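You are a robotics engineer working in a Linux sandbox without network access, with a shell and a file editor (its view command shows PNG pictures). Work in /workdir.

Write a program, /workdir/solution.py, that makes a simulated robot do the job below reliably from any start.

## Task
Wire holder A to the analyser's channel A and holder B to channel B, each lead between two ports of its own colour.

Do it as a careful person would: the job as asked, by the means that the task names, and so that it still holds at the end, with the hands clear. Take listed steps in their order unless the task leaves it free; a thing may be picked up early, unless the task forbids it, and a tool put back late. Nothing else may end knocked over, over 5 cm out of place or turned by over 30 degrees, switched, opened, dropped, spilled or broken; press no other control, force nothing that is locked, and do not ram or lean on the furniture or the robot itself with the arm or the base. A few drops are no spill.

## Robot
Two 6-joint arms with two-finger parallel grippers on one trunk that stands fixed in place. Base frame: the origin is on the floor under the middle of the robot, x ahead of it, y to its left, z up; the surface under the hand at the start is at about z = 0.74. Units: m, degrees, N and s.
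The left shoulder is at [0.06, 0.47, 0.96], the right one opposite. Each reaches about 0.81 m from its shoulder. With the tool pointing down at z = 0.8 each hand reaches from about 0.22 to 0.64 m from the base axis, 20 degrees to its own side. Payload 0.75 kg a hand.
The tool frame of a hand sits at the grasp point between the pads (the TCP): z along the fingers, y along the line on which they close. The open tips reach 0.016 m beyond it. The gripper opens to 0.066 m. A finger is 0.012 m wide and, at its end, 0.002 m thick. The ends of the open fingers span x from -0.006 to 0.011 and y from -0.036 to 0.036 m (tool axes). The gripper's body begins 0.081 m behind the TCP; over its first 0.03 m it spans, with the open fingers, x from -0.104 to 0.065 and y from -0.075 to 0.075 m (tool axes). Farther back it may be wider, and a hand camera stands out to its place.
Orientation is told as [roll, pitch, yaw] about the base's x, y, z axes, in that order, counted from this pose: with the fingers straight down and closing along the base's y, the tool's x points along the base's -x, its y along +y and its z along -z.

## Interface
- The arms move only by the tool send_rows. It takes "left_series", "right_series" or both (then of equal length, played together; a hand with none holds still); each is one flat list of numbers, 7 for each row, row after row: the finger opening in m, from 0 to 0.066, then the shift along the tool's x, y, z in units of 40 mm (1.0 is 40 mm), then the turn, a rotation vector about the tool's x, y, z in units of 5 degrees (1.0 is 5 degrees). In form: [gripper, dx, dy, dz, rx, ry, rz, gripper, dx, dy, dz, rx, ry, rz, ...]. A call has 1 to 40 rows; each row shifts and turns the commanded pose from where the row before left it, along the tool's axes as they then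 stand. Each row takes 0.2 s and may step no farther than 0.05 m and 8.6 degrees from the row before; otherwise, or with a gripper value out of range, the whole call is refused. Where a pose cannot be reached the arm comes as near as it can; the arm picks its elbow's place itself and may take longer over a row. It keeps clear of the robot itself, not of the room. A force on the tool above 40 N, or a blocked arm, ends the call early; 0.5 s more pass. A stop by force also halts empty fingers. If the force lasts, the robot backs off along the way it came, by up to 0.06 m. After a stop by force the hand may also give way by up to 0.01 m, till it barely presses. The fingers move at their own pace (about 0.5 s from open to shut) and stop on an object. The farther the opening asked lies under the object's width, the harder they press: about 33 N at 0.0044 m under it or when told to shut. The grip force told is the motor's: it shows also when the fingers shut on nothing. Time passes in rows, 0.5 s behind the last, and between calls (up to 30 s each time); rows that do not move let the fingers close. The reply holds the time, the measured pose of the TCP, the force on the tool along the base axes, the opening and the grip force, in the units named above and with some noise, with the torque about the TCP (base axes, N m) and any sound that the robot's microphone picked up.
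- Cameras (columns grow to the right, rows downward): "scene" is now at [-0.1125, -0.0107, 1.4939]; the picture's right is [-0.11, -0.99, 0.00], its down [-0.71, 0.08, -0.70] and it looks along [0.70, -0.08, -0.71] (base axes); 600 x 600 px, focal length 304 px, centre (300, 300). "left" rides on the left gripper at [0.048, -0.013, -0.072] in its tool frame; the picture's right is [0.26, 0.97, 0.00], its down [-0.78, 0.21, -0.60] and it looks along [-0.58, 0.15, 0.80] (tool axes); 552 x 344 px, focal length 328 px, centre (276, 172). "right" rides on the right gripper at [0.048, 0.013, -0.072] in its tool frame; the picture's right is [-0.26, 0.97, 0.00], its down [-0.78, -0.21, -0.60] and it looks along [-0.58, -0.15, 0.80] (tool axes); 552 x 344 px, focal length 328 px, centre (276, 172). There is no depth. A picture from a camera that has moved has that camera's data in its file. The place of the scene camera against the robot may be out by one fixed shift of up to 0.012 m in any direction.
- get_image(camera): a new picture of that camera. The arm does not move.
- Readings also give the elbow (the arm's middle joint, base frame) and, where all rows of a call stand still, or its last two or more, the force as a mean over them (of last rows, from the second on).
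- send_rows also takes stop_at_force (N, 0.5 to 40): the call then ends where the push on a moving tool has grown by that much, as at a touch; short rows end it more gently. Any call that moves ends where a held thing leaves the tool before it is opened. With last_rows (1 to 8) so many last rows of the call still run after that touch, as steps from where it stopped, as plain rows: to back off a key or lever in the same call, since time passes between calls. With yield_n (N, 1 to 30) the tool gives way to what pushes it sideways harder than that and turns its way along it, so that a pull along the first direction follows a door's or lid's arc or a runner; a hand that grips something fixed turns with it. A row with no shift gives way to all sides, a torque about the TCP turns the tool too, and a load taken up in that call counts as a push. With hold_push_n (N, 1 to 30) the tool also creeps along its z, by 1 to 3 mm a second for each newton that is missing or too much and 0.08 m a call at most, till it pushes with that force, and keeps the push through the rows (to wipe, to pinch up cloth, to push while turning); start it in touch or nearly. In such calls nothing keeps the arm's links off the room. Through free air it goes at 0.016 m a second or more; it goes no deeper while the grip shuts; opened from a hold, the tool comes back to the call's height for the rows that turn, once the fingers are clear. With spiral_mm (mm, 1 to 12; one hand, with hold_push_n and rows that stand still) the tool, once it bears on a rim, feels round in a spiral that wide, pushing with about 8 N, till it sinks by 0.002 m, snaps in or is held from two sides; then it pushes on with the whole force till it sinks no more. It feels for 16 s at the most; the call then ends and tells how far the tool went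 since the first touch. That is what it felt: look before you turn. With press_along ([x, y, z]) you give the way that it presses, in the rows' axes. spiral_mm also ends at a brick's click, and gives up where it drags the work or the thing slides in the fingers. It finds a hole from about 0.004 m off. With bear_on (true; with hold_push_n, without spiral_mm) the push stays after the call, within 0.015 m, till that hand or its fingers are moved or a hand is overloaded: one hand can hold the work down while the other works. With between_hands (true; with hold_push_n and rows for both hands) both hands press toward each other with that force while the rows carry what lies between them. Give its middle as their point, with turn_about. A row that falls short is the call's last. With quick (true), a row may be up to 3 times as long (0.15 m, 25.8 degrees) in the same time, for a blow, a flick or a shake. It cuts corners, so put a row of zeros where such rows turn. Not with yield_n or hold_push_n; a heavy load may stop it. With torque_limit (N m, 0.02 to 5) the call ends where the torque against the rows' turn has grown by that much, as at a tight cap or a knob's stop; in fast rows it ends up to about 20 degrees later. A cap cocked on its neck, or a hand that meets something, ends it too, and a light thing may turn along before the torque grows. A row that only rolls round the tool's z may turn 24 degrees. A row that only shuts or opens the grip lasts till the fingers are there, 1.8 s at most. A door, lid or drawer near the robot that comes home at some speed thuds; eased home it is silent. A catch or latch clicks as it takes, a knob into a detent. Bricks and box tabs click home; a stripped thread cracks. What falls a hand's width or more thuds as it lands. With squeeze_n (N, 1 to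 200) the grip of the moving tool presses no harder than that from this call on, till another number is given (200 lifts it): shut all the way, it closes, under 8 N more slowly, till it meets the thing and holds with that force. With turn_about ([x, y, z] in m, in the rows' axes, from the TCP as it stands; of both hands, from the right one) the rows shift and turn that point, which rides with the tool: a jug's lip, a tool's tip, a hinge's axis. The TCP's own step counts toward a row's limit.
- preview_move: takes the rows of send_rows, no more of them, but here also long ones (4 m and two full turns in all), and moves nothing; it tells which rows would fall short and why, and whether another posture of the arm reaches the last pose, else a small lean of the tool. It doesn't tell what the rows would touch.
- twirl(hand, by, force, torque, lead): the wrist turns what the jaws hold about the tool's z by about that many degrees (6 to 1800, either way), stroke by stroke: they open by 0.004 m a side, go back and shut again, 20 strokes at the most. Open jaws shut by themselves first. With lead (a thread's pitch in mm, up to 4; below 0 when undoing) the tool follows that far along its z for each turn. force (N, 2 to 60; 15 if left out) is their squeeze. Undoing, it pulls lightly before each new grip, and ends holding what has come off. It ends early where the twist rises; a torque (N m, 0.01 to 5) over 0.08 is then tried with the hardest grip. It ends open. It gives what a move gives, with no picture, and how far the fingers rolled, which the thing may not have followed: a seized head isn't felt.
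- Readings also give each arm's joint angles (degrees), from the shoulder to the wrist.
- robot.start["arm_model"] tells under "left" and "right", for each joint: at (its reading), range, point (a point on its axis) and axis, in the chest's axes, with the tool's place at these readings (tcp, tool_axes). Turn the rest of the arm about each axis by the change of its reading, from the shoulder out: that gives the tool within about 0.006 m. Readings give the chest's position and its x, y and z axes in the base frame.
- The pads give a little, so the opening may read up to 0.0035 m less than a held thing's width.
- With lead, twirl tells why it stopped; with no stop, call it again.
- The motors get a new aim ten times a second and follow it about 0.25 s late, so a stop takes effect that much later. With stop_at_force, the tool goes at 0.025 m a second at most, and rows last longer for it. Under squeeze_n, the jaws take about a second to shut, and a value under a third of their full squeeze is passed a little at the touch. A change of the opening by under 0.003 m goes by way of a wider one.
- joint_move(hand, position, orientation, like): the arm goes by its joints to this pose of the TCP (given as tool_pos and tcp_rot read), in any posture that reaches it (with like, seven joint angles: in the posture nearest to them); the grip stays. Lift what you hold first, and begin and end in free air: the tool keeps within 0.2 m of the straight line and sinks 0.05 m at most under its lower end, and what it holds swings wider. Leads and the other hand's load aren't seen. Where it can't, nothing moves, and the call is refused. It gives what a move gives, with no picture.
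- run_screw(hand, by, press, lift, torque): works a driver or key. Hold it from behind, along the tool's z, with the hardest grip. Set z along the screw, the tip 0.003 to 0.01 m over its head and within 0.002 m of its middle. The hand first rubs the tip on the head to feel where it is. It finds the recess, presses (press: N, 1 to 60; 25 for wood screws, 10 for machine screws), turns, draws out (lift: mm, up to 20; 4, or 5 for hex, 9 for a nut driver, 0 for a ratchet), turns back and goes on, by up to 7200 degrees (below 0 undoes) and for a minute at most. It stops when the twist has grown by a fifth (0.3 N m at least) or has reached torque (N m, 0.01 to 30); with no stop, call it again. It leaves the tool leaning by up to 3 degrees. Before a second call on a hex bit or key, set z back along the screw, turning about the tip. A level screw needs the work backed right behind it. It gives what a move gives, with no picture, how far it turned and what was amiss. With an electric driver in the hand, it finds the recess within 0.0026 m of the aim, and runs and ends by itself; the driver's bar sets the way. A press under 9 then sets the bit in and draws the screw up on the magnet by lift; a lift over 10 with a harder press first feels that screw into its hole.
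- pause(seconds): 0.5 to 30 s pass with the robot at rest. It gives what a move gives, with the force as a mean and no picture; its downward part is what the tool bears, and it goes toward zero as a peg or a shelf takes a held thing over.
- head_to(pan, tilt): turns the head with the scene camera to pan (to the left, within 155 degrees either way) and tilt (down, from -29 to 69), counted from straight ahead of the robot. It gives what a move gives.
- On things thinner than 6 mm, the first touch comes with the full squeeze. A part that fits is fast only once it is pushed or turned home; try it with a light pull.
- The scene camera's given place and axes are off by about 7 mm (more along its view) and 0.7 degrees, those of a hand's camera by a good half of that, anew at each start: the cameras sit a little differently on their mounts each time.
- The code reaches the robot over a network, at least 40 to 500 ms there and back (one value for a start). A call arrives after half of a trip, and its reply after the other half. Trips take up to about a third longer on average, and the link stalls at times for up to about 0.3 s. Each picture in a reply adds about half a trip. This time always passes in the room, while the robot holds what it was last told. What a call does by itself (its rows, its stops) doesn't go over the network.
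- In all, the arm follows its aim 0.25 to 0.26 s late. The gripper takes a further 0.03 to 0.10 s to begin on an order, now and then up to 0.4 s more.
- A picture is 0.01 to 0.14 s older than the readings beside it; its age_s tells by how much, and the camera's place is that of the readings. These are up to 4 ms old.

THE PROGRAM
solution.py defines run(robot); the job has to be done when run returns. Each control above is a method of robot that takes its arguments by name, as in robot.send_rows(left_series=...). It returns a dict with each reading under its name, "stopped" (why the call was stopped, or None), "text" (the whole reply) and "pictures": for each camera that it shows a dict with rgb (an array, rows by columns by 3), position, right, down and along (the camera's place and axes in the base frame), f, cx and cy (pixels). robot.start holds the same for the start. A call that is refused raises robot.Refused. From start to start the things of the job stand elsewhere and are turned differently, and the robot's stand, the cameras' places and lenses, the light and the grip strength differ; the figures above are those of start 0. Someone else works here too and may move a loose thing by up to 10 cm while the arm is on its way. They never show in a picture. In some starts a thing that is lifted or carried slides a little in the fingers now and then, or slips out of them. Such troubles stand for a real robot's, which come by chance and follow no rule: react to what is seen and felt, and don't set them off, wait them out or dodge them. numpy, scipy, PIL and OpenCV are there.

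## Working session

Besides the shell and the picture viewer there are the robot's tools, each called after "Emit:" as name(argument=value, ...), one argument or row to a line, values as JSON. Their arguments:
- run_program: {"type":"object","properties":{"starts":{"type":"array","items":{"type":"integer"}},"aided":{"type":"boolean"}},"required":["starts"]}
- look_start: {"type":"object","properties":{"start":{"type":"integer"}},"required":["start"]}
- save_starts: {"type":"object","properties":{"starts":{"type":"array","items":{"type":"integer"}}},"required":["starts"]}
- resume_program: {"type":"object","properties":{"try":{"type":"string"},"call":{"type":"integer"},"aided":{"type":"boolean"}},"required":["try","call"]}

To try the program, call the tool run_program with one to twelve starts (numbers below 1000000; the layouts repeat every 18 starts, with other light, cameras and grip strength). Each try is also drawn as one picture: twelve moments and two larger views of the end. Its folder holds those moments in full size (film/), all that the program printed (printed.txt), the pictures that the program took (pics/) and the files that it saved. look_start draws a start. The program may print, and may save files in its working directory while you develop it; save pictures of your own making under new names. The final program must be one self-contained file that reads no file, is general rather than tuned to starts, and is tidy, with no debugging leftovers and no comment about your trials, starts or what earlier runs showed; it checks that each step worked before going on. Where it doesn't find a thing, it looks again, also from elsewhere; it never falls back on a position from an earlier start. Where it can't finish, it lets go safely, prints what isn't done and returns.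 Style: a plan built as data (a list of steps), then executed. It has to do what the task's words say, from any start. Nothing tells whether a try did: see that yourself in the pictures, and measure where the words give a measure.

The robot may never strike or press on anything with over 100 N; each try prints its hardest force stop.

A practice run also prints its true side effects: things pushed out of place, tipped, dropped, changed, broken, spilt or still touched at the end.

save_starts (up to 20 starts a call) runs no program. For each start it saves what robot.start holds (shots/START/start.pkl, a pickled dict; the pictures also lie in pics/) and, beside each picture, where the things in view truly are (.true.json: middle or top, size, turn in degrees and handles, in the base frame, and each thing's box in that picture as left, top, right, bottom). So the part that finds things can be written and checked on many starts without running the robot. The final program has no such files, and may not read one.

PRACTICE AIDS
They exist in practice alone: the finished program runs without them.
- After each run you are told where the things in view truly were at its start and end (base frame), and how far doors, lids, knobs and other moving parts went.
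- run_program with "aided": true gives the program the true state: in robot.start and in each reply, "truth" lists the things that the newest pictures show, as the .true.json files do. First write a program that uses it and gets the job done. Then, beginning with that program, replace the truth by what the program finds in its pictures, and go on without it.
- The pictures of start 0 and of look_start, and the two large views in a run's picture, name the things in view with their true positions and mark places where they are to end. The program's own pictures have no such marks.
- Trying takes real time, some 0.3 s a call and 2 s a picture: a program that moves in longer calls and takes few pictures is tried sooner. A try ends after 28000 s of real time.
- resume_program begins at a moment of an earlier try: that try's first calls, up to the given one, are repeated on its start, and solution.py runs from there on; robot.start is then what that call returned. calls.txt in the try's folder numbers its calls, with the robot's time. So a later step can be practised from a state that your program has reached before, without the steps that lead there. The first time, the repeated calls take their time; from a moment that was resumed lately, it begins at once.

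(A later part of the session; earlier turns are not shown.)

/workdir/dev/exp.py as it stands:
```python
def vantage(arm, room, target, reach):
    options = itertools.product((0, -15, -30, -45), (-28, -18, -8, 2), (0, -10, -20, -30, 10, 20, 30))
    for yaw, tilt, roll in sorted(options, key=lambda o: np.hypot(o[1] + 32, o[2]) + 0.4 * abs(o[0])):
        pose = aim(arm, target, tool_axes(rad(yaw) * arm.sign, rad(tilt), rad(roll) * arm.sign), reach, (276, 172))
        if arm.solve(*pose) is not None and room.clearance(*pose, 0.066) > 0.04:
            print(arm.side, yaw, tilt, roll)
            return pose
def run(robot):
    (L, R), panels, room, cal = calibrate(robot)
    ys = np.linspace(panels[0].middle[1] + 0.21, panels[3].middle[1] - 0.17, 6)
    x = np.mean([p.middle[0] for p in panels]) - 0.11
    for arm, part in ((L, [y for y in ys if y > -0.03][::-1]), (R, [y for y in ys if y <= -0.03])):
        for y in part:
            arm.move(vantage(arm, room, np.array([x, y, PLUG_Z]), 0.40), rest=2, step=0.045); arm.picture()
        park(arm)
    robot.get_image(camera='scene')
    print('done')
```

```bash
cd /workdir; ls; ls dev dev/p; wc -l dev/p/*.py; cat dev/build.sh; cat dev/p/70_job.py
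```

```text
__pycache__
dev
pics
runs
shots
solution.py
start0
dev:
L.py
ba0.py
ba1.py
ba2.py
base.py
build.sh
cal4.pkl
devlog.py
discs0.py
ed.py
exp.py
exp_common.py
fr0.py
kin.py
kin0.py
mont.py
p
rect0.py
scene0.py
summ.py
t_cal.py
t_cal2.py
t_cmd.py
t_fing.py
t_gap.py
t_hold.py
t_hold2.py
t_insp.py
t_lag.py
t_map.py
t_plan.py
t_push.py
t_replan.py
t_seat.py
t_snap.py
v_calls.py
v_hand.py
v_pics.py
v_zoom.py

dev/p:
10_geom.py
20_arm.py
30_ports.py
40_plugs.py
45_hold.py
50_room.py
60_plan.py
70_job.py
  190 dev/p/10_geom.py
  187 dev/p/20_arm.py
  173 dev/p/30_ports.py
  238 dev/p/40_plugs.py
   99 dev/p/45_hold.py
  110 dev/p/50_room.py
  328 dev/p/60_plan.py
  400 dev/p/70_job.py
 1725 total
#!/bin/bash
cd /workdir
case $1 in
 exp) cat dev/p/[1-5]*.py dev/exp_common.py dev/exp.py dev/devlog.py > solution.py;;
 dev) cat dev/p/*.py dev/devlog.py > solution.py;;
 final) cat dev/p/*.py > solution.py;;
esac
python3 -m py_compile solution.py
# ---------------------------------------------------------------- doing the steps

# Views that calibrate an arm: the panel counted from its own side, and the hand's yaw, tilt and roll.
CALIBRATION_VIEWS = [(0, 0, 10, 0), (0, 45, 5, 0), (0, 35, 35, 0), (0, 0, 40, 0), (0, -10, 20, 25), (0, -40, 35, 0),
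                     (0, -60, 5, 0), (1, -25, 10, 0), (1, -35, 40, 0), (1, 10, 30, -25), (2, -45, 35, 0)]
HELD_WIDTHS = (0.009, 0.0128)
MOST_ROUNDS = 45
MOST_STOPS = 12
# Where the pin is aimed, to the left and up, each time that it has missed the hole.
AIMS = np.array([(0, 0), (0, 2.2), (0, -2.2), (2, 0), (-2, 0), (0, 4.5), (0, -4.5)]) / 1000
# Pushes, in newtons ahead, to the left and up; the next one is tried whenever the plug does not go on.
ENTERING = [(0, 0, 0), (4, 0, 0), (8, 0, 0), (8, 0, 4), (8, 0, -4), (8, 4, 0), (8, -4, 0), (12, 0, 0)]
SNAPPING = [(6, 0, 0), (11, 0, 0), (15, 0, 0), (18, 0, 0), (18, 0, 4), (18, 0, -4), (18, 4, 0), (18, -4, 0),
            (22, 0, 0), (25, 0, 0)]
HARD_PUSH = 31
ENTERED = 0.0065
LOOSE_GAP = 0.0055


class Job:
    def __init__(self, robot):
        self.robot = robot
        self.sounds = set()
        self.arms = [Arm(robot, side, self.sounds) for side in SIDES]
        self.arm = self.arms[0]  # the arm at work; the other one is parked
        self.room = self.bench = self.hold = None
        self.failures = []  # where a grip has failed
        self.doubts = set()  # the panels that need a look
        self.redone = []  # the ports whose plugs were drawn out again

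    # Getting about.

    def park_pose(self, arm):
        return np.array([0.26, 0.5 * arm.sign, 1.06]), tool_axes(0, 0)

    def use(self, arm):
        if arm is not self.arm:
            self.travel(self.park_pose(self.arm))
            self.arm = arm

    def travel(self, goal, **options):
        """Bring the working arm to a pose by the lowest way that keeps clear of everything."""
        arm = self.arm
        arm.renew_command()
        start = arm.pose()
        held = [] if self.hold is None else [self.hold.tip(), self.hold.middle + self.hold.pointing * HALF_BODY]
        lowest, step = (0.84, 0.045) if arm.grip > 0 else (0.82, 0.025)
        opening = max(arm.width, options.get("grip", 0))
        for height, back, upright in sorted(itertools.product((0, 0.04, 0.08, 0.13), (0, 0.04, 0.09), (0, 0.1)), key=sum):
            vias = [(np.r_[point[:2] + back * unit(arm.shoulder[:2] - point[:2]), max(point[2], lowest + height)],
                     tool_axes(tool_angles(axes)[0], 0.1) if upright else axes) for point, axes in (start, goal)]
            way = arm.way([via for via, end in zip(vias, (start, goal)) if via[0][2] > end[0][2] or back or upright]
                          + [goal], step)
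            if way and self.is_clear([arm.pose(q) for q in [arm.q] + way], opening, held):
                return arm.go(way, **options)
        raise Setback(f"the {arm.side} arm finds no clear way")

    def is_clear(self, poses, opening, held):
        """Whether a way keeps its distance, which may shrink only toward ends that are themselves close."""
        points = np.array([point for point, _ in poses])
        gaps = np.array([self.room.clearance(pose, opening, held) for pose in poses])
        needed = np.min([gaps[i] + 0.15 * np.linalg.norm(points - points[i], axis=1) for i in (0, -1)], axis=0)
        return (np.all(gaps > np.minimum(needed - 0.002, 0.02))
                and points[:, 2].min() > min(points[0, 2], points[-1, 2], 0.8) - 0.005)

    def vantage(self, target, leans, reaches, row=172):
        """The first of these views of a target that the working arm can take safely, or None."""
        for lean, reach in itertools.product(leans, reaches):
            pose = self.arm.aim(target, tool_axes(*lean), reach, row)
            if pose[0][2] > 0.8 and strain(self.arm, pose) < np.inf and self.room.clearance(pose, WIDE_OPEN) > 0.035:
                return pose
        return None

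    def look_from(self, pose):
        self.travel(pose, rest=2, grip=WIDE_OPEN)
        return self.arm.picture()

    def hidden(self, view):
        return finger_mask(self.arm, view) | self.room.mask(view)

    # Finding things.

    def locate_panels(self):
        for arm in self.arms:
            arm.renew_command()
            arm.move(self.park_pose(arm), step=0.045)
        for head in (None, (-8, 42), (0, 48), (-16, 38), (-8, 52)):
            if head:
                self.robot.head_to(pan=head[0], tilt=head[1])
            panels = find_panels(view_of(self.robot.get_image(camera="scene")["pictures"]["scene"]))
            if panels:
                self.room = Room(panels)
                return
        raise Setback("the holders and the analyser are not to be seen")

    def calibrate(self):
        calibration = Calibration(self.arms, self.room.panels)
        for turn in (0, 12, -12):
            for arm in self.arms:
                self.use(arm)
                for panel, yaw, tilt, roll in CALIBRATION_VIEWS:
                    target = self.room.panels[panel if arm.sign > 0 else 3 - panel].middle
                    lean = np.radians([(yaw + turn) * arm.sign, tilt, roll * arm.sign])
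                    pose = self.vantage(target, [lean], np.arange(0.17, 0.42, 0.02), 190)
                    if pose:
                        calibration.add(arm, self.look_from(pose))
            if calibration.fit():
                return
        raise Setback("the hand cameras do not agree on where the ports are")

    def survey(self, shift=0.0):
        """Map the whole bench from above, each half with the arm on its side; a shift gives other viewpoints."""
        low, high = self.room.bench()
        self.bench = BenchMap(low, high)
        targets = [np.array([low[0] + 0.15 + abs(shift) / 2, y + shift, PLUG_Z])
                   for y in np.linspace(low[1] + 0.11, high[1] - 0.12, 6)]
        leans = sorted(itertools.product((0, -15, -30, -45), (-28, -18, -8, 2), (0, -10, -20, -30, 10, 20, 30)),
                       key=lambda lean: np.hypot(lean[1] + 32, lean[2]) + 0.4 * abs(lean[0]))
        for arm in sorted(self.arms, key=lambda arm: arm is not self.arm):
            self.use(arm)
            for target in sorted((t for t in targets if (t[1] + 0.03) * arm.sign > 0), key=lambda t: t[1] * arm.sign):
                pose = self.vantage(target, np.radians(leans) * [arm.sign, 1, arm.sign], (0.4, 0.34))
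                if pose:
                    view = self.look_from(pose)
                    self.bench.add(view, self.hidden(view))

    def seating_gaps(self, index):
        """How far the plugs stand out of a panel's ports; what is not as expected gets a second look."""
        self.use(self.arms[index // 2])
        arm, gaps = self.arm, {}
        ports = [Port(index, colour) for colour in COLOURS]

        def slant(lean):
            along, across, _ = np.abs(tool_axes(*lean) @ arm.mount[:, 2])
            return along + 0.3 * across

        for yaws in ((-90, -70), (-40, -15)):
            leans = np.radians(list(itertools.product(yaws, (-24, -12, 0, 12), (0, -12, 12, -24, 24))))
            pose = self.vantage(self.room.plug_in(ports[1]).middle, sorted(leans * [arm.sign, 1, 1], key=slant),
                                (0.21, 0.25, 0.29))
            if pose:
                view = self.look_from(pose)
                gaps = {port: min(seating_gap(view, self.room, port), gaps.get(port, np.inf)) for port in ports}
                if all(gap < LOOSE_GAP if port in self.room.plugged else gap == np.inf for port, gap in gaps.items()):
                    break
        return gaps

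    def inspect(self):
        """Look at the doubtful panels: note the plugs that are out, and plan anew for one that is not quite home."""
        for index in sorted(self.doubts, reverse=self.arm.sign < 0):
            for port, gap in self.seating_gaps(index).items():
                if gap == np.inf:
                    self.room.plugged.discard(port)
                elif (gap > LOOSE_GAP or port not in self.room.plugged) and self.redone.count(port) < 2:
                    return [DrawOut(port, gap), Seat(port)]
            self.doubts.remove(index)
        return []

    def look_closely(self, plug, roll):
        """A fresh map of the bench around a plug."""
        leans = sorted(itertools.product((0, 0.4, -0.4), (-0.25, -0.08, 0.1), (0, 0.25, -0.25, 0.5, -0.5)),
                       key=lambda lean: abs(lean[0]) + np.hypot(lean[1] + 0.4, lean[2] - roll / 2))
        pose = self.vantage(plug.middle, np.array(leans) + [plug.yaw, 0, 0], (0.19, 0.23, 0.28), 140)
        if pose is None:
            return self.bench
        view = self.look_from(pose)
        near = BenchMap(plug.middle - 0.07, plug.middle + 0.07)
        near.add(view, self.hidden(view))
        return near

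    # The steps.

    def take(self, step):
        self.use(step.grip.arm)
        near = self.look_closely(step.plug, step.grip.roll)
        plug = next((plug for plug in near.plugs(step.plug.colour) if distance(plug.middle, step.plug.middle) < 0.025
                     and abs(wrap(plug.yaw - step.plug.yaw)) < 0.6), None)
        if plug is None:
            raise Setback(f"the {step.plug.colour} plug is not where it was")
        grip = best_grip(self.room, near, [self.arm], plug, step.port)
        if grip is None or grip.cost > step.grip.cost + 2.5:
            raise Setback(f"the {plug.colour} plug is not free to be gripped")
        self.pinch(plug, grip, PLUG_RADIUS, HELD_WIDTHS)
        self.hold = Hold.of(plug, self.arm.pose())
        self.arm.move(grip.pose(plug, HOVER), step=0.012)

    def pinch(self, thing, grip, radius, widths):
        """Come down over a lying plug or cable and shut the fingers on it."""
        arm = self.arm
        self.travel(grip.pose(thing, HOVER, radius), grip=grip.opening)
        arm.settle(*grip.pose(thing, 0.014, radius), 0.0012)
        arm.move(grip.pose(thing, 0.006, radius), step=0.006)
        beyond = 0.0015 * (radius < PLUG_RADIUS)
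        if arm.settle(*grip.pose(thing, -beyond, radius), 0.001, 2)[2] < 0.006 + beyond:
            arm.set_grip(0.0)
            if widths[0] < arm.width < widths[1]:
                return
        raise Setback(f"the fingers did not get hold of the {thing.colour} lead")

    def let_go(self, opening=0.02):
        """Open the fingers a little and draw them back along themselves."""
        arm = self.arm
        self.hold = None
        arm.relax()
        arm.set_grip(opening)
        point, axes = arm.pose()
        for direction in (-axes[:, 2], UP, unit(arm.shoulder - point)):
            way = arm.way([(point + 0.04 * direction, axes)], 0.014)
            if way and arm.follow(way):
                return

    def seat(self, step):
        port, jams = step.port, 0
        for aim in AIMS:
            roll = self.line_up(port, aim)
            self.sounds.discard("snap")
            if self.push(port, roll, ENTERING, ENTERED, aim):
                if "snap" in self.sounds or self.push(port, roll, SNAPPING):
                    self.room.plugged.add(port)
                    return self.let_go()
                jams += 1
            self.back_off(port, roll)
            if jams > 1:
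                break
        raise Setback(f"the plug does not go into {port}")

    def hover(self, port, roll):
        point, axes = self.hold.pose_at(self.room, port, -0.022, roll)
        return point + 0.014 * UP, axes

    def roll_for(self, port):
        cost, roll = best_seat(self.room, self.arm, self.hold, port)
        if cost == np.inf:
            raise Setback(f"{port} cannot be reached with this grip")
        return roll

    def look_at_hold(self):
        """See where in the fingers the plug now is."""
        hold, share = fit_hold(hand_view(self.arm, self.arm.picture()), self.hold)
        if self.arm.width < HELD_WIDTHS[0] or share < 0.4:
            raise Setback(f"the {hold.colour} plug is not seen to sit in the fingers")
        self.hold = hold

    def line_up(self, port, aim):
        """Bring the held pin to just before a port, from above and without turning back; tell the hand's roll."""
        self.travel(self.hover(port, self.roll_for(port)), rest=2)
        self.look_at_hold()
        roll = self.roll_for(port)
        for depth, above in ((-0.016, 0.007), (-0.011, 0.002), (-0.007, 0.0), (-0.003, 0.0)):
            point, axes = self.hold.pose_at(self.room, port, depth, roll)
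            self.arm.move((point + [0.0, aim[0], aim[1] + above], axes), step=0.006)
        return roll

    def back_off(self, port, roll):
        self.arm.relax()
        self.arm.move(self.hold.pose_at(self.room, port, -0.006, roll), self.hover(port, roll), step=0.006)

    def tip_offset(self, port):
        """How deep the held pin is in a port, and how far it is off its axis."""
        point, axes = self.arm.pose()
        offset = point + axes @ self.hold.tip() - self.room.place(port)
        depth = offset @ self.room.axis(port)
        return depth, offset - depth * self.room.axis(port)

    def push(self, port, roll, pushes, goal=np.inf, aim=(0.0, 0.0)):
        """Push the plug to a depth, or until it snaps, leading each soft joint by what the push will bend it."""
        arm, hold = self.arm, self.hold
        pushes, shift, most = list(pushes), np.array([0.0, *aim]), np.inf
        depth, aside = self.tip_offset(port)
        while pushes and depth < PIN_LENGTH[hold.colour] + 0.005:
            if depth < 0.0:
                miss = aside - [0.0, *aim]
                shift -= 0.6 * (miss - np.clip(miss, -0.0006, 0.0006))
            point, axes = hold.pose_at(self.room, port, depth + 0.0025, roll)
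            q = arm.solve(point + shift, axes)
            if q is None:
                return False
            force = rot_z(self.room.panels[port.panel].yaw) @ np.minimum(pushes[0], most)
            bend = arm.jacobian(q).T @ np.r_[force, np.cross(axes @ hold.middle, force)] / STIFFNESS
            went = arm.send([q + arm.lag + bend], [0.0], touching=True)
            before, (depth, aside) = depth, self.tip_offset(port)
            if "snap" in self.sounds or depth > goal:
                return True
            if not went:
                return False
            if np.linalg.norm(arm.force) > HARD_PUSH:
                most = min(most, pushes[0][0])
            if depth - before < 0.001:
                pushes.pop(0)
        return False

    def draw_out(self, step):
        port = step.port
        self.redone.append(port)
        self.room.plugged.discard(port)
        self.use(self.arms[port.panel // 2])
        arm, plug = self.arm, Plug(port.colour, PLUG_Z * UP, 0.0)
        hold = Hold.of(plug, Grip(arm, np.radians(20), 0.0, -0.005, 0.023).pose(plug))
        roll = best_seat(self.room, arm, hold, port)[1]
        point, axes = hold.pose_at(self.room, port, PIN_LENGTH[port.colour] + 0.002 - step.gap, roll)
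        self.travel((point - HOVER * axes[:, 2], axes), grip=0.023)
        for above in (0.012, -0.001):
            arm.settle(point - above * axes[:, 2], axes, 0.0012)
        arm.set_grip(0.0)
        self.hold = hold
        self.look_at_hold()
        self.back_off(port, roll)

    def lay_down(self, step):
        pose = self.hold.pose_for(step.place.middle, step.place.yaw)
        self.travel((pose[0] + HOVER * UP, pose[1]))
        self.put_down(pose)

    def put_down(self, pose):
        self.arm.move((pose[0] + 0.008 * UP, pose[1]), step=0.01)
        self.arm.settle(pose[0] + 0.001 * UP, pose[1], 0.0015, 2)
        self.let_go()

    def drag(self, step):
        self.use(step.grip.arm)
        self.pinch(step.piece, step.grip, CABLE_RADIUS, (0.0015, 0.0065))
        end = Plug(step.piece.colour, step.goal, step.piece.yaw)
        self.arm.move(step.grip.pose(step.piece, 0.012, CABLE_RADIUS), step.grip.pose(end, 0.012, CABLE_RADIUS),
                      step=0.012)
        self.put_down(step.grip.pose(end, radius=CABLE_RADIUS))

    # Working through the plans.

    def empty_hand(self, port=None):
        """Leave the working hand empty and in free air; a plug that it holds is laid in the open."""
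        arm = self.arm
        if self.hold and arm.width > HELD_WIDTHS[0]:
            anchored = port and port.partner() in self.room.plugged
            anchor = self.room.plug_in(port.partner()).at(-0.024) if anchored else None
            places = (resting_place(self.room, self.bench, self.arms, arm, self.hold, arm.pose(), goal, anchor)
                      for goal in (port, None))
            place = next(filter(None, places), None)
            if place:
                try:
                    return self.lay_down(LayDown(port, anchor, place))
                except Setback as setback:
                    print(f"Letting go: {setback}.")
        if arm.grip < WIDE_OPEN:
            self.let_go()

    def note_failure(self, step):
        if isinstance(step, (Take, Drag)):
            self.failures.append(step.plug.middle if isinstance(step, Take) else step.piece.middle)
        elif isinstance(step, (Seat, DrawOut)):
            self.doubts.add(step.port.panel)

    def next_steps(self):
        """A plan from a fresh look at the ports and the bench; empty if nothing more can be done."""
        if "pop" in self.sounds or len(self.room.plugged) == len(ALL_PORTS):
            self.sounds.discard("pop")
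            self.doubts |= {port.panel for port in self.room.plugged}
        steps = self.inspect()
        for shift in (0.0, 0.07, -0.07):
            if steps or len(self.room.plugged) == len(ALL_PORTS):
                break
            self.survey(shift)
            steps = Planner(self.room, self.bench, self.arms, self.failures).plan()
        return steps

    def wire(self):
        actions = {Take: self.take, Seat: self.seat, DrawOut: self.draw_out, LayDown: self.lay_down, Drag: self.drag}
        for _ in range(MOST_ROUNDS):
            step = None
            try:
                plan = self.next_steps()
                if not plan:
                    return
                for step in plan:
                    actions[type(step)](step)
            except Setback as setback:
                print(f"Planning anew: {setback}.")
                self.note_failure(step)
                self.empty_hand(getattr(step, "port", None))
            if sum(arm.stops for arm in self.arms) > MOST_STOPS:
                raise Setback("the arms are stopped too often")

    def withdraw(self):
        self.empty_hand()
        if self.room:
            self.travel(self.park_pose(self.arm))

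    def report(self):
        unwired = [str(port) for port in ALL_PORTS if not self.room or port not in self.room.plugged]
        print(f"Not done: no plug is home in {', '.join(unwired)}." if unwired else "Both holders are wired.")


def run(robot):
    job = Job(robot)
    for stages in ([job.locate_panels, job.calibrate, job.wire], [job.withdraw]):
        try:
            for stage in stages:
                stage()
        except (Setback, robot.Refused) as trouble:
            print(f"Cannot go on: {trouble}.")
    job.report()
```

```bash
cd /workdir/dev; cat p/10_geom.py p/20_arm.py
```

```text
import itertools
from dataclasses import dataclass

import cv2
import numpy as np
from scipy.optimize import least_squares
from scipy.sparse import coo_matrix
from scipy.sparse.csgraph import dijkstra
from scipy.spatial.transform import Rotation

# The bench and the equipment (metres).
TABLE_Z = 0.74
PORT_Z = TABLE_Z + 0.045
PORT_PITCH = 0.04
DISC_RADIUS = 0.0124
COLOURS = ("red", "black", "yellow")
PANELS = ("holder A", "channel A", "channel B", "holder B")
PLUG_RADIUS = 0.006
HALF_BODY = 0.014
BOOT_LENGTH = 0.010
PIN_LENGTH = {"red": 0.016, "black": 0.016, "yellow": 0.014}
PLUG_Z = TABLE_Z + PLUG_RADIUS
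CABLE_RADIUS = 0.0023
CABLE_LENGTH = 0.3
BENCH_DEPTH = 0.266
LOOP_REACH = (0.14, 0.178)  # out from the panels and to each side, with room for the fingers

# The robot. Joint angles are kept in radians, each counted about a +y or +z axis.
SIDES = {"left": 1.0, "right": -1.0}
ELBOW_OFFSET, UPPER_ARM, FOREARM, HAND = 0.0595, 0.3, 0.3, 0.1997
JOINT_LOW = np.radians([-150, -95, 12, -150, 14, -170])
JOINT_HIGH = np.radians([150, 67.5, 172, 150, 122, 170])
LAG_LEAST = np.radians([0.12, 0.7, 0.3, 0.15, 0.2, 0.12])  # how far friction keeps a joint behind
LAG_MOST = np.radians([0.35, 1.5, 0.7, 0.5, 0.55, 0.5])
STIFFNESS = np.array([135.0, 260.0, 400.0, 70.0, 200.0, 30.0])  # N m per radian
WIDE_OPEN = 0.066
FINGER_HEEL = np.array([0.008, 0.0, 0.016])
TOOL_DOWN = np.diag([-1.0, 1.0, -1.0])
UP = np.array([0.0, 0.0, 1.0])


# ---------------------------------------------------------------- geometry

def rot_x(a):
    c, s = np.cos(a), np.sin(a)
    return np.array([[1.0, 0, 0], [0, c, -s], [0, s, c]])


def rot_y(a):
    c, s = np.cos(a), np.sin(a)
    return np.array([[c, 0, s], [0, 1.0, 0], [-s, 0, c]])


def rot_z(a):
    c, s = np.cos(a), np.sin(a)
    return np.array([[c, -s, 0], [s, c, 0], [0, 0, 1.0]])


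def turn_by(vector):
    return cv2.Rodrigues(np.asarray(vector, float))[0]


def turn_between(a, b):
    """The rotation vector, in the axes of a, that turns a into b."""
    return Rotation.from_matrix(a.T @ b).as_rotvec()


def heading(yaw):
    return np.array([np.cos(yaw), np.sin(yaw), 0.0])


def wrap(angle):
    return (angle + np.pi) % (2 * np.pi) - np.pi


def unit(v):
    return v / np.linalg.norm(v, axis=-1, keepdims=True)


def distance(a, b):
    return float(np.linalg.norm(np.asarray(a) - b))


def tool_axes(yaw, tilt, roll=0.0):
    """Fingers tilted forward from straight down, rolled about the heading, then turned to it."""
    return rot_z(yaw) @ rot_x(roll) @ rot_y(-tilt) @ TOOL_DOWN


def tool_angles(axes):
    """The yaw, tilt and roll that tool_axes takes."""
    yaw, roll, pitch = Rotation.from_matrix(axes @ TOOL_DOWN).as_euler("ZXY")
    return np.array([yaw, -pitch, roll])


def forward(shoulder, q):
    upper = rot_z(q[0]) @ rot_y(q[1])
    fore = upper @ rot_y(q[2])
    axes = fore @ rot_z(q[3]) @ rot_y(q[4]) @ rot_z(q[5])
    return shoulder + upper @ [ELBOW_OFFSET, 0, UPPER_ARM] + FOREARM * fore[:, 2] + HAND * axes[:, 2], axes


def inverse(shoulder, point, axes):
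    """Joint angles (elbow up) for a tool pose, or None beyond the arm's length."""
    wrist = point - HAND * axes[:, 2] - shoulder
    link, bend = np.hypot(ELBOW_OFFSET, UPPER_ARM), np.arctan2(ELBOW_OFFSET, UPPER_ARM)
    cosine = (wrist @ wrist - link ** 2 - FOREARM ** 2) / (2 * link * FOREARM)
    if abs(cosine) > 1:
        return None
    elbow = np.arccos(cosine)
    waist = np.arctan2(wrist[1], wrist[0])
    lift = np.arctan2(np.hypot(*wrist[:2]), wrist[2]) - bend
    lift -= np.arctan2(FOREARM * np.sin(elbow), link + FOREARM * cosine)
    m = (rot_z(waist) @ rot_y(lift + elbow + bend)).T @ axes
    return np.array([waist, lift, elbow + bend, np.arctan2(m[1, 2], m[0, 2]),
                     np.arccos(np.clip(m[2, 2], -1, 1)), np.arctan2(m[2, 1], -m[2, 0])])


def swing(start, goal):
    """About how far the hand turns about the upright between two postures."""
    return (goal[0] - goal[5]) - (start[0] - start[5])


def sag(q):
    """How far the arm's weight draws each joint past its command."""
    reach = np.hypot(*forward(np.zeros(3), q)[0][:2])
    return np.radians([0, 2.6 * reach, 0.43, 0, 0, 0])


@dataclass
class View:
    """A picture with its camera's place; the columns of axes are right, down and along."""
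    rgb: np.ndarray
    place: np.ndarray
    axes: np.ndarray
    focal: float
    centre: np.ndarray

    def local(self, points):
        return (np.asarray(points) - self.place) @ self.axes

    def pixel(self, points):
        p = self.local(points)
        return p[..., :2] / np.maximum(p[..., 2:], 1e-3) * self.focal + self.centre

    def ray(self, pixels):
        p = (np.asarray(pixels, float) - self.centre) / self.focal
        return p @ self.axes[:, :2].T + self.axes[:, 2]

    def at_height(self, pixels, z):
        ray = self.ray(pixels)
        return self.place + ray * ((z - self.place[2]) / ray[..., 2:])

    def shows(self, points, margin=0):
        p = self.pixel(points)
        return np.all((p >= margin) & (p <= np.array(self.rgb.shape[1::-1]) - 1 - margin), axis=-1)


def view_of(picture):
    axes = np.stack([picture["right"], picture["down"], picture["along"]], axis=1)
    return View(picture["rgb"], np.array(picture["position"], float), axes, picture["f"],
                np.array([picture["cx"], picture["cy"]]) - 0.5)


@dataclass
class Panel:
    """A row of three ports: red, black, yellow from left to right. Plugs go in along yaw."""
    name: str
    middle: np.ndarray
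    yaw: float

    def port(self, colour):
        return self.middle + (COLOURS.index(colour) - 1) * PORT_PITCH * heading(self.yaw - np.pi / 2)


@dataclass(frozen=True)
class Port:
    panel: int
    colour: str

    def __str__(self):
        return f"the {self.colour} port of {PANELS[self.panel]}"

    def partner(self):
        """The port that the other end of this port's lead belongs in."""
        return Port(self.panel ^ 1, self.colour)


ALL_PORTS = [Port(panel, colour) for panel in range(len(PANELS)) for colour in COLOURS]


# ---------------------------------------------------------------- the arms

class Setback(Exception):
    """A step did not work; the plan is made anew from what is seen."""


class Arm:
    """One arm, moved in the bench's frame through a calibrated model of its joints."""

    def __init__(self, robot, side, sounds):
        self.robot, self.side, self.sign = robot, side, SIDES[side]
        self.sounds = sounds  # a plug snaps when it comes home and pops when it is pulled out
        self.shoulder = np.array([0.06, 0.47 * self.sign, 0.96])
        self.errors = np.zeros(15)  # joint offsets, camera shift, camera turn, shoulder shift
        along = unit(np.array([-0.5767, 0.1528 * self.sign, 0.8025]))
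        right = unit(np.array([0.1528 * self.sign, 0.5767, 0.0]))
        self.mount = np.stack([right, np.cross(along, right), along], axis=1)
        self.mount_place = np.array([0.0483, -0.0129 * self.sign, -0.0725])
        self.grip = WIDE_OPEN
        self.lag = np.zeros(6)  # how far friction kept each joint behind in the last free move
        self.stops = 0
        self.read(robot.start)
        self.command = self.q

    def read(self, reply):
        self.reply = self.listen(reply)
        axes = Rotation.from_euler("xyz", reply[self.side + "_tcp_rot"], degrees=True).as_matrix() @ TOOL_DOWN
        self.q = inverse(self.shoulder, np.array(reply[self.side + "_tool_pos"]), axes)
        if self.q is None:
            mirror = [-self.sign, 1, 1, -self.sign, 1, -self.sign]
            self.q = np.radians(np.delete(reply[self.side + "_joint angles"], 2)) * mirror
        self.width = reply[self.side + "_gripper_width"]
        self.force = np.array(reply[self.side + "_ft_force"])

    def listen(self, reply):
        heard = reply.get("text", "").partition("heard:")[2]
        self.sounds.update(sound for sound in ("snap", "pop") if sound in heard)
        return reply

    def pose(self, q=None, errors=None):
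        e = self.errors if errors is None else errors
        return forward(self.shoulder + e[12:], (self.q if q is None else q) + e[:6])

    def camera_in_hand(self, errors=None):
        e = self.errors if errors is None else errors
        return self.mount_place + e[6:9], turn_by(e[9:12]) @ self.mount

    def camera(self, q=None, errors=None):
        point, axes = self.pose(q, errors)
        place, turn = self.camera_in_hand(errors)
        return point + axes @ place, axes @ turn

    def solve(self, point, axes):
        """The joint readings for a true pose, or None where it is out of reach."""
        q = inverse(self.shoulder + self.errors[12:], np.asarray(point), axes)
        if q is None:
            return None
        q = q - self.errors[:6]
        return q if np.all((q > JOINT_LOW) & (q < JOINT_HIGH)) else None

    def jacobian(self, q):
        """How the tool shifts and turns, in the bench's axes, with each joint."""
        point, axes = self.pose(q)
        nearby = [self.pose(q + step) for step in 1e-5 * np.eye(6)]
        return np.array([np.r_[p - point, axes @ turn_between(axes, a)] for p, a in nearby]).T / 1e-5

    def aim(self, target, axes, reach, row=172):
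        """The pose in which the camera sees a target from a distance, in a row of its picture."""
        place, turn = self.camera_in_hand()
        return target - axes @ (place + reach * unit(turn @ [0.0, (row - 172) / 328, 1.0])), axes

    def picture(self):
        view = view_of(self.listen(self.robot.get_image(camera=self.side))["pictures"][self.side])
        view.place, view.axes = self.camera()
        return view

    def commanded_pose(self, command):
        return forward(self.shoulder, command - sag(command))

    def renew_command(self):
        """Command the present pose outright: rows only add to the command, which any stop changes for both arms."""
        command = self.q + self.lag
        point, axes = self.commanded_pose(command)
        turn = Rotation.from_matrix(axes @ TOOL_DOWN).as_euler("xyz", degrees=True)
        try:
            self.read(self.robot.joint_move(hand=self.side, position=point.tolist(), orientation=turn.tolist(),
                                            like=list(self.reply[self.side + "_joint angles"])))
        except self.robot.Refused:
            return
        self.command = self.q + sag(self.q) if self.reply["stopped"] else command

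    def send(self, commands, grips, touching=False):
        """Play commanded joint angles as rows, and note how far each joint stays behind."""
        point, axes = self.commanded_pose(self.command)
        rows = []
        for command, grip in zip(commands, grips):
            goal, goal_axes = self.commanded_pose(command)
            turn = turn_between(axes, goal_axes)
            parts = int(max(distance(goal, point) / 0.048, np.degrees(np.linalg.norm(turn)) / 8.3)) + 1
            for _ in range(parts):
                rows.append([grip, *(axes.T @ (goal - point) / parts / 0.04), *(np.degrees(turn) / parts / 5)])
                axes = axes @ turn_by(turn / parts)
            point = goal
        self.grip = grips[-1]
        for first in range(0, len(rows), 40):
            series = [float(v) for row in rows[first:first + 40] for v in row]
            self.read(self.robot.send_rows(**{self.side + "_series": series}))
            if self.reply["stopped"] or "out of reach" in self.reply["text"]:
                self.command = self.q + sag(self.q)
                self.stops += 1
                return False
        self.command = commands[-1]
        if not touching:
            self.lag = np.clip(wrap(self.command - self.q), -LAG_MOST, LAG_MOST)
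        return True

    def follow(self, targets, grip=None, rest=0):
        """Pass through joint readings, leading each joint by what its friction takes away."""
        q, lag, commands = self.q, self.lag, []
        for target in targets:
            step = target - q
            moving = np.abs(step) > np.radians(0.03)
            lead = np.where(step > 0, np.maximum(lag, LAG_LEAST), np.minimum(lag, -LAG_LEAST))
            q, lag = np.where(moving, target, q), np.where(moving, lead, lag)
            commands.append(q + lag)
        commands += commands[-1:] * rest
        return self.send(commands, [self.grip if grip is None else grip] * len(commands))

    def line(self, point, axes, start, step):
        """Joint readings up to a pose: along a straight line where the wrist allows it, else evenly."""
        goal = self.solve(point, axes)
        if goal is None:
            return None
        origin, origin_axes = self.pose(start)
        before = tool_angles(origin_axes)
        change = wrap(tool_angles(axes) - before)
        change[0] += 2 * np.pi * np.round((swing(start, goal) - change[0]) / (2 * np.pi))
        count = int(max(distance(point, origin) / step, np.linalg.norm(change) / (step * 4))) + 1
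        shares = np.arange(1, count + 1) / count
        way = [self.solve(origin + t * (point - origin), tool_axes(*(before + t * change))) for t in shares]
        if any(q is None for q in way) or np.abs(np.diff([start] + way, axis=0)).max() > 0.5:
            count = max(count, int(np.abs(goal - start).max() / (step * 5)) + 1)
            way = list(np.linspace(start, goal, count + 1)[1:])
        return way

    def way(self, poses, step=0.03):
        """Joint readings along straight ways through poses, or None if one is out of reach."""
        way = [self.q]
        for point, axes in poses:
            part = self.line(point, axes, way[-1], step)
            if part is None:
                return None
            way += part
        return way[1:]

    def go(self, way, **options):
        if way is None:
            raise Setback(f"the {self.side} arm cannot reach its goal")
        if not self.follow(way, **options):
            raise Setback(f"the {self.side} arm was stopped on its way: {self.reply['stopped']}")

    def move(self, *poses, step=0.03, **options):
        self.go(self.way(poses, step), **options)

    def settle(self, point, axes, tolerance, tries=3):
        """Go to a pose close by, correcting what the joints fall short; tell what is left."""
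        for _ in range(tries):
            self.move((point, axes), step=0.006)
            if distance(self.pose()[0], point) < tolerance:
                break
        return self.pose()[0] - point

        """Stop pressing on what the hand touches, then open or shut the fingers."""
        grips = [self.grip] + [opening] * (3 if opening else 5)
        self.send([self.q] * len(grips), grips, touching=True)

    def relax(self):
        """Stop pressing on what the hand touches."""
        self.send([self.q], [self.grip])


def hand_view(arm, view):
    """The same picture with its camera placed in the tool frame."""
    return View(view.rgb, *arm.camera_in_hand(), view.focal, view.centre)
```

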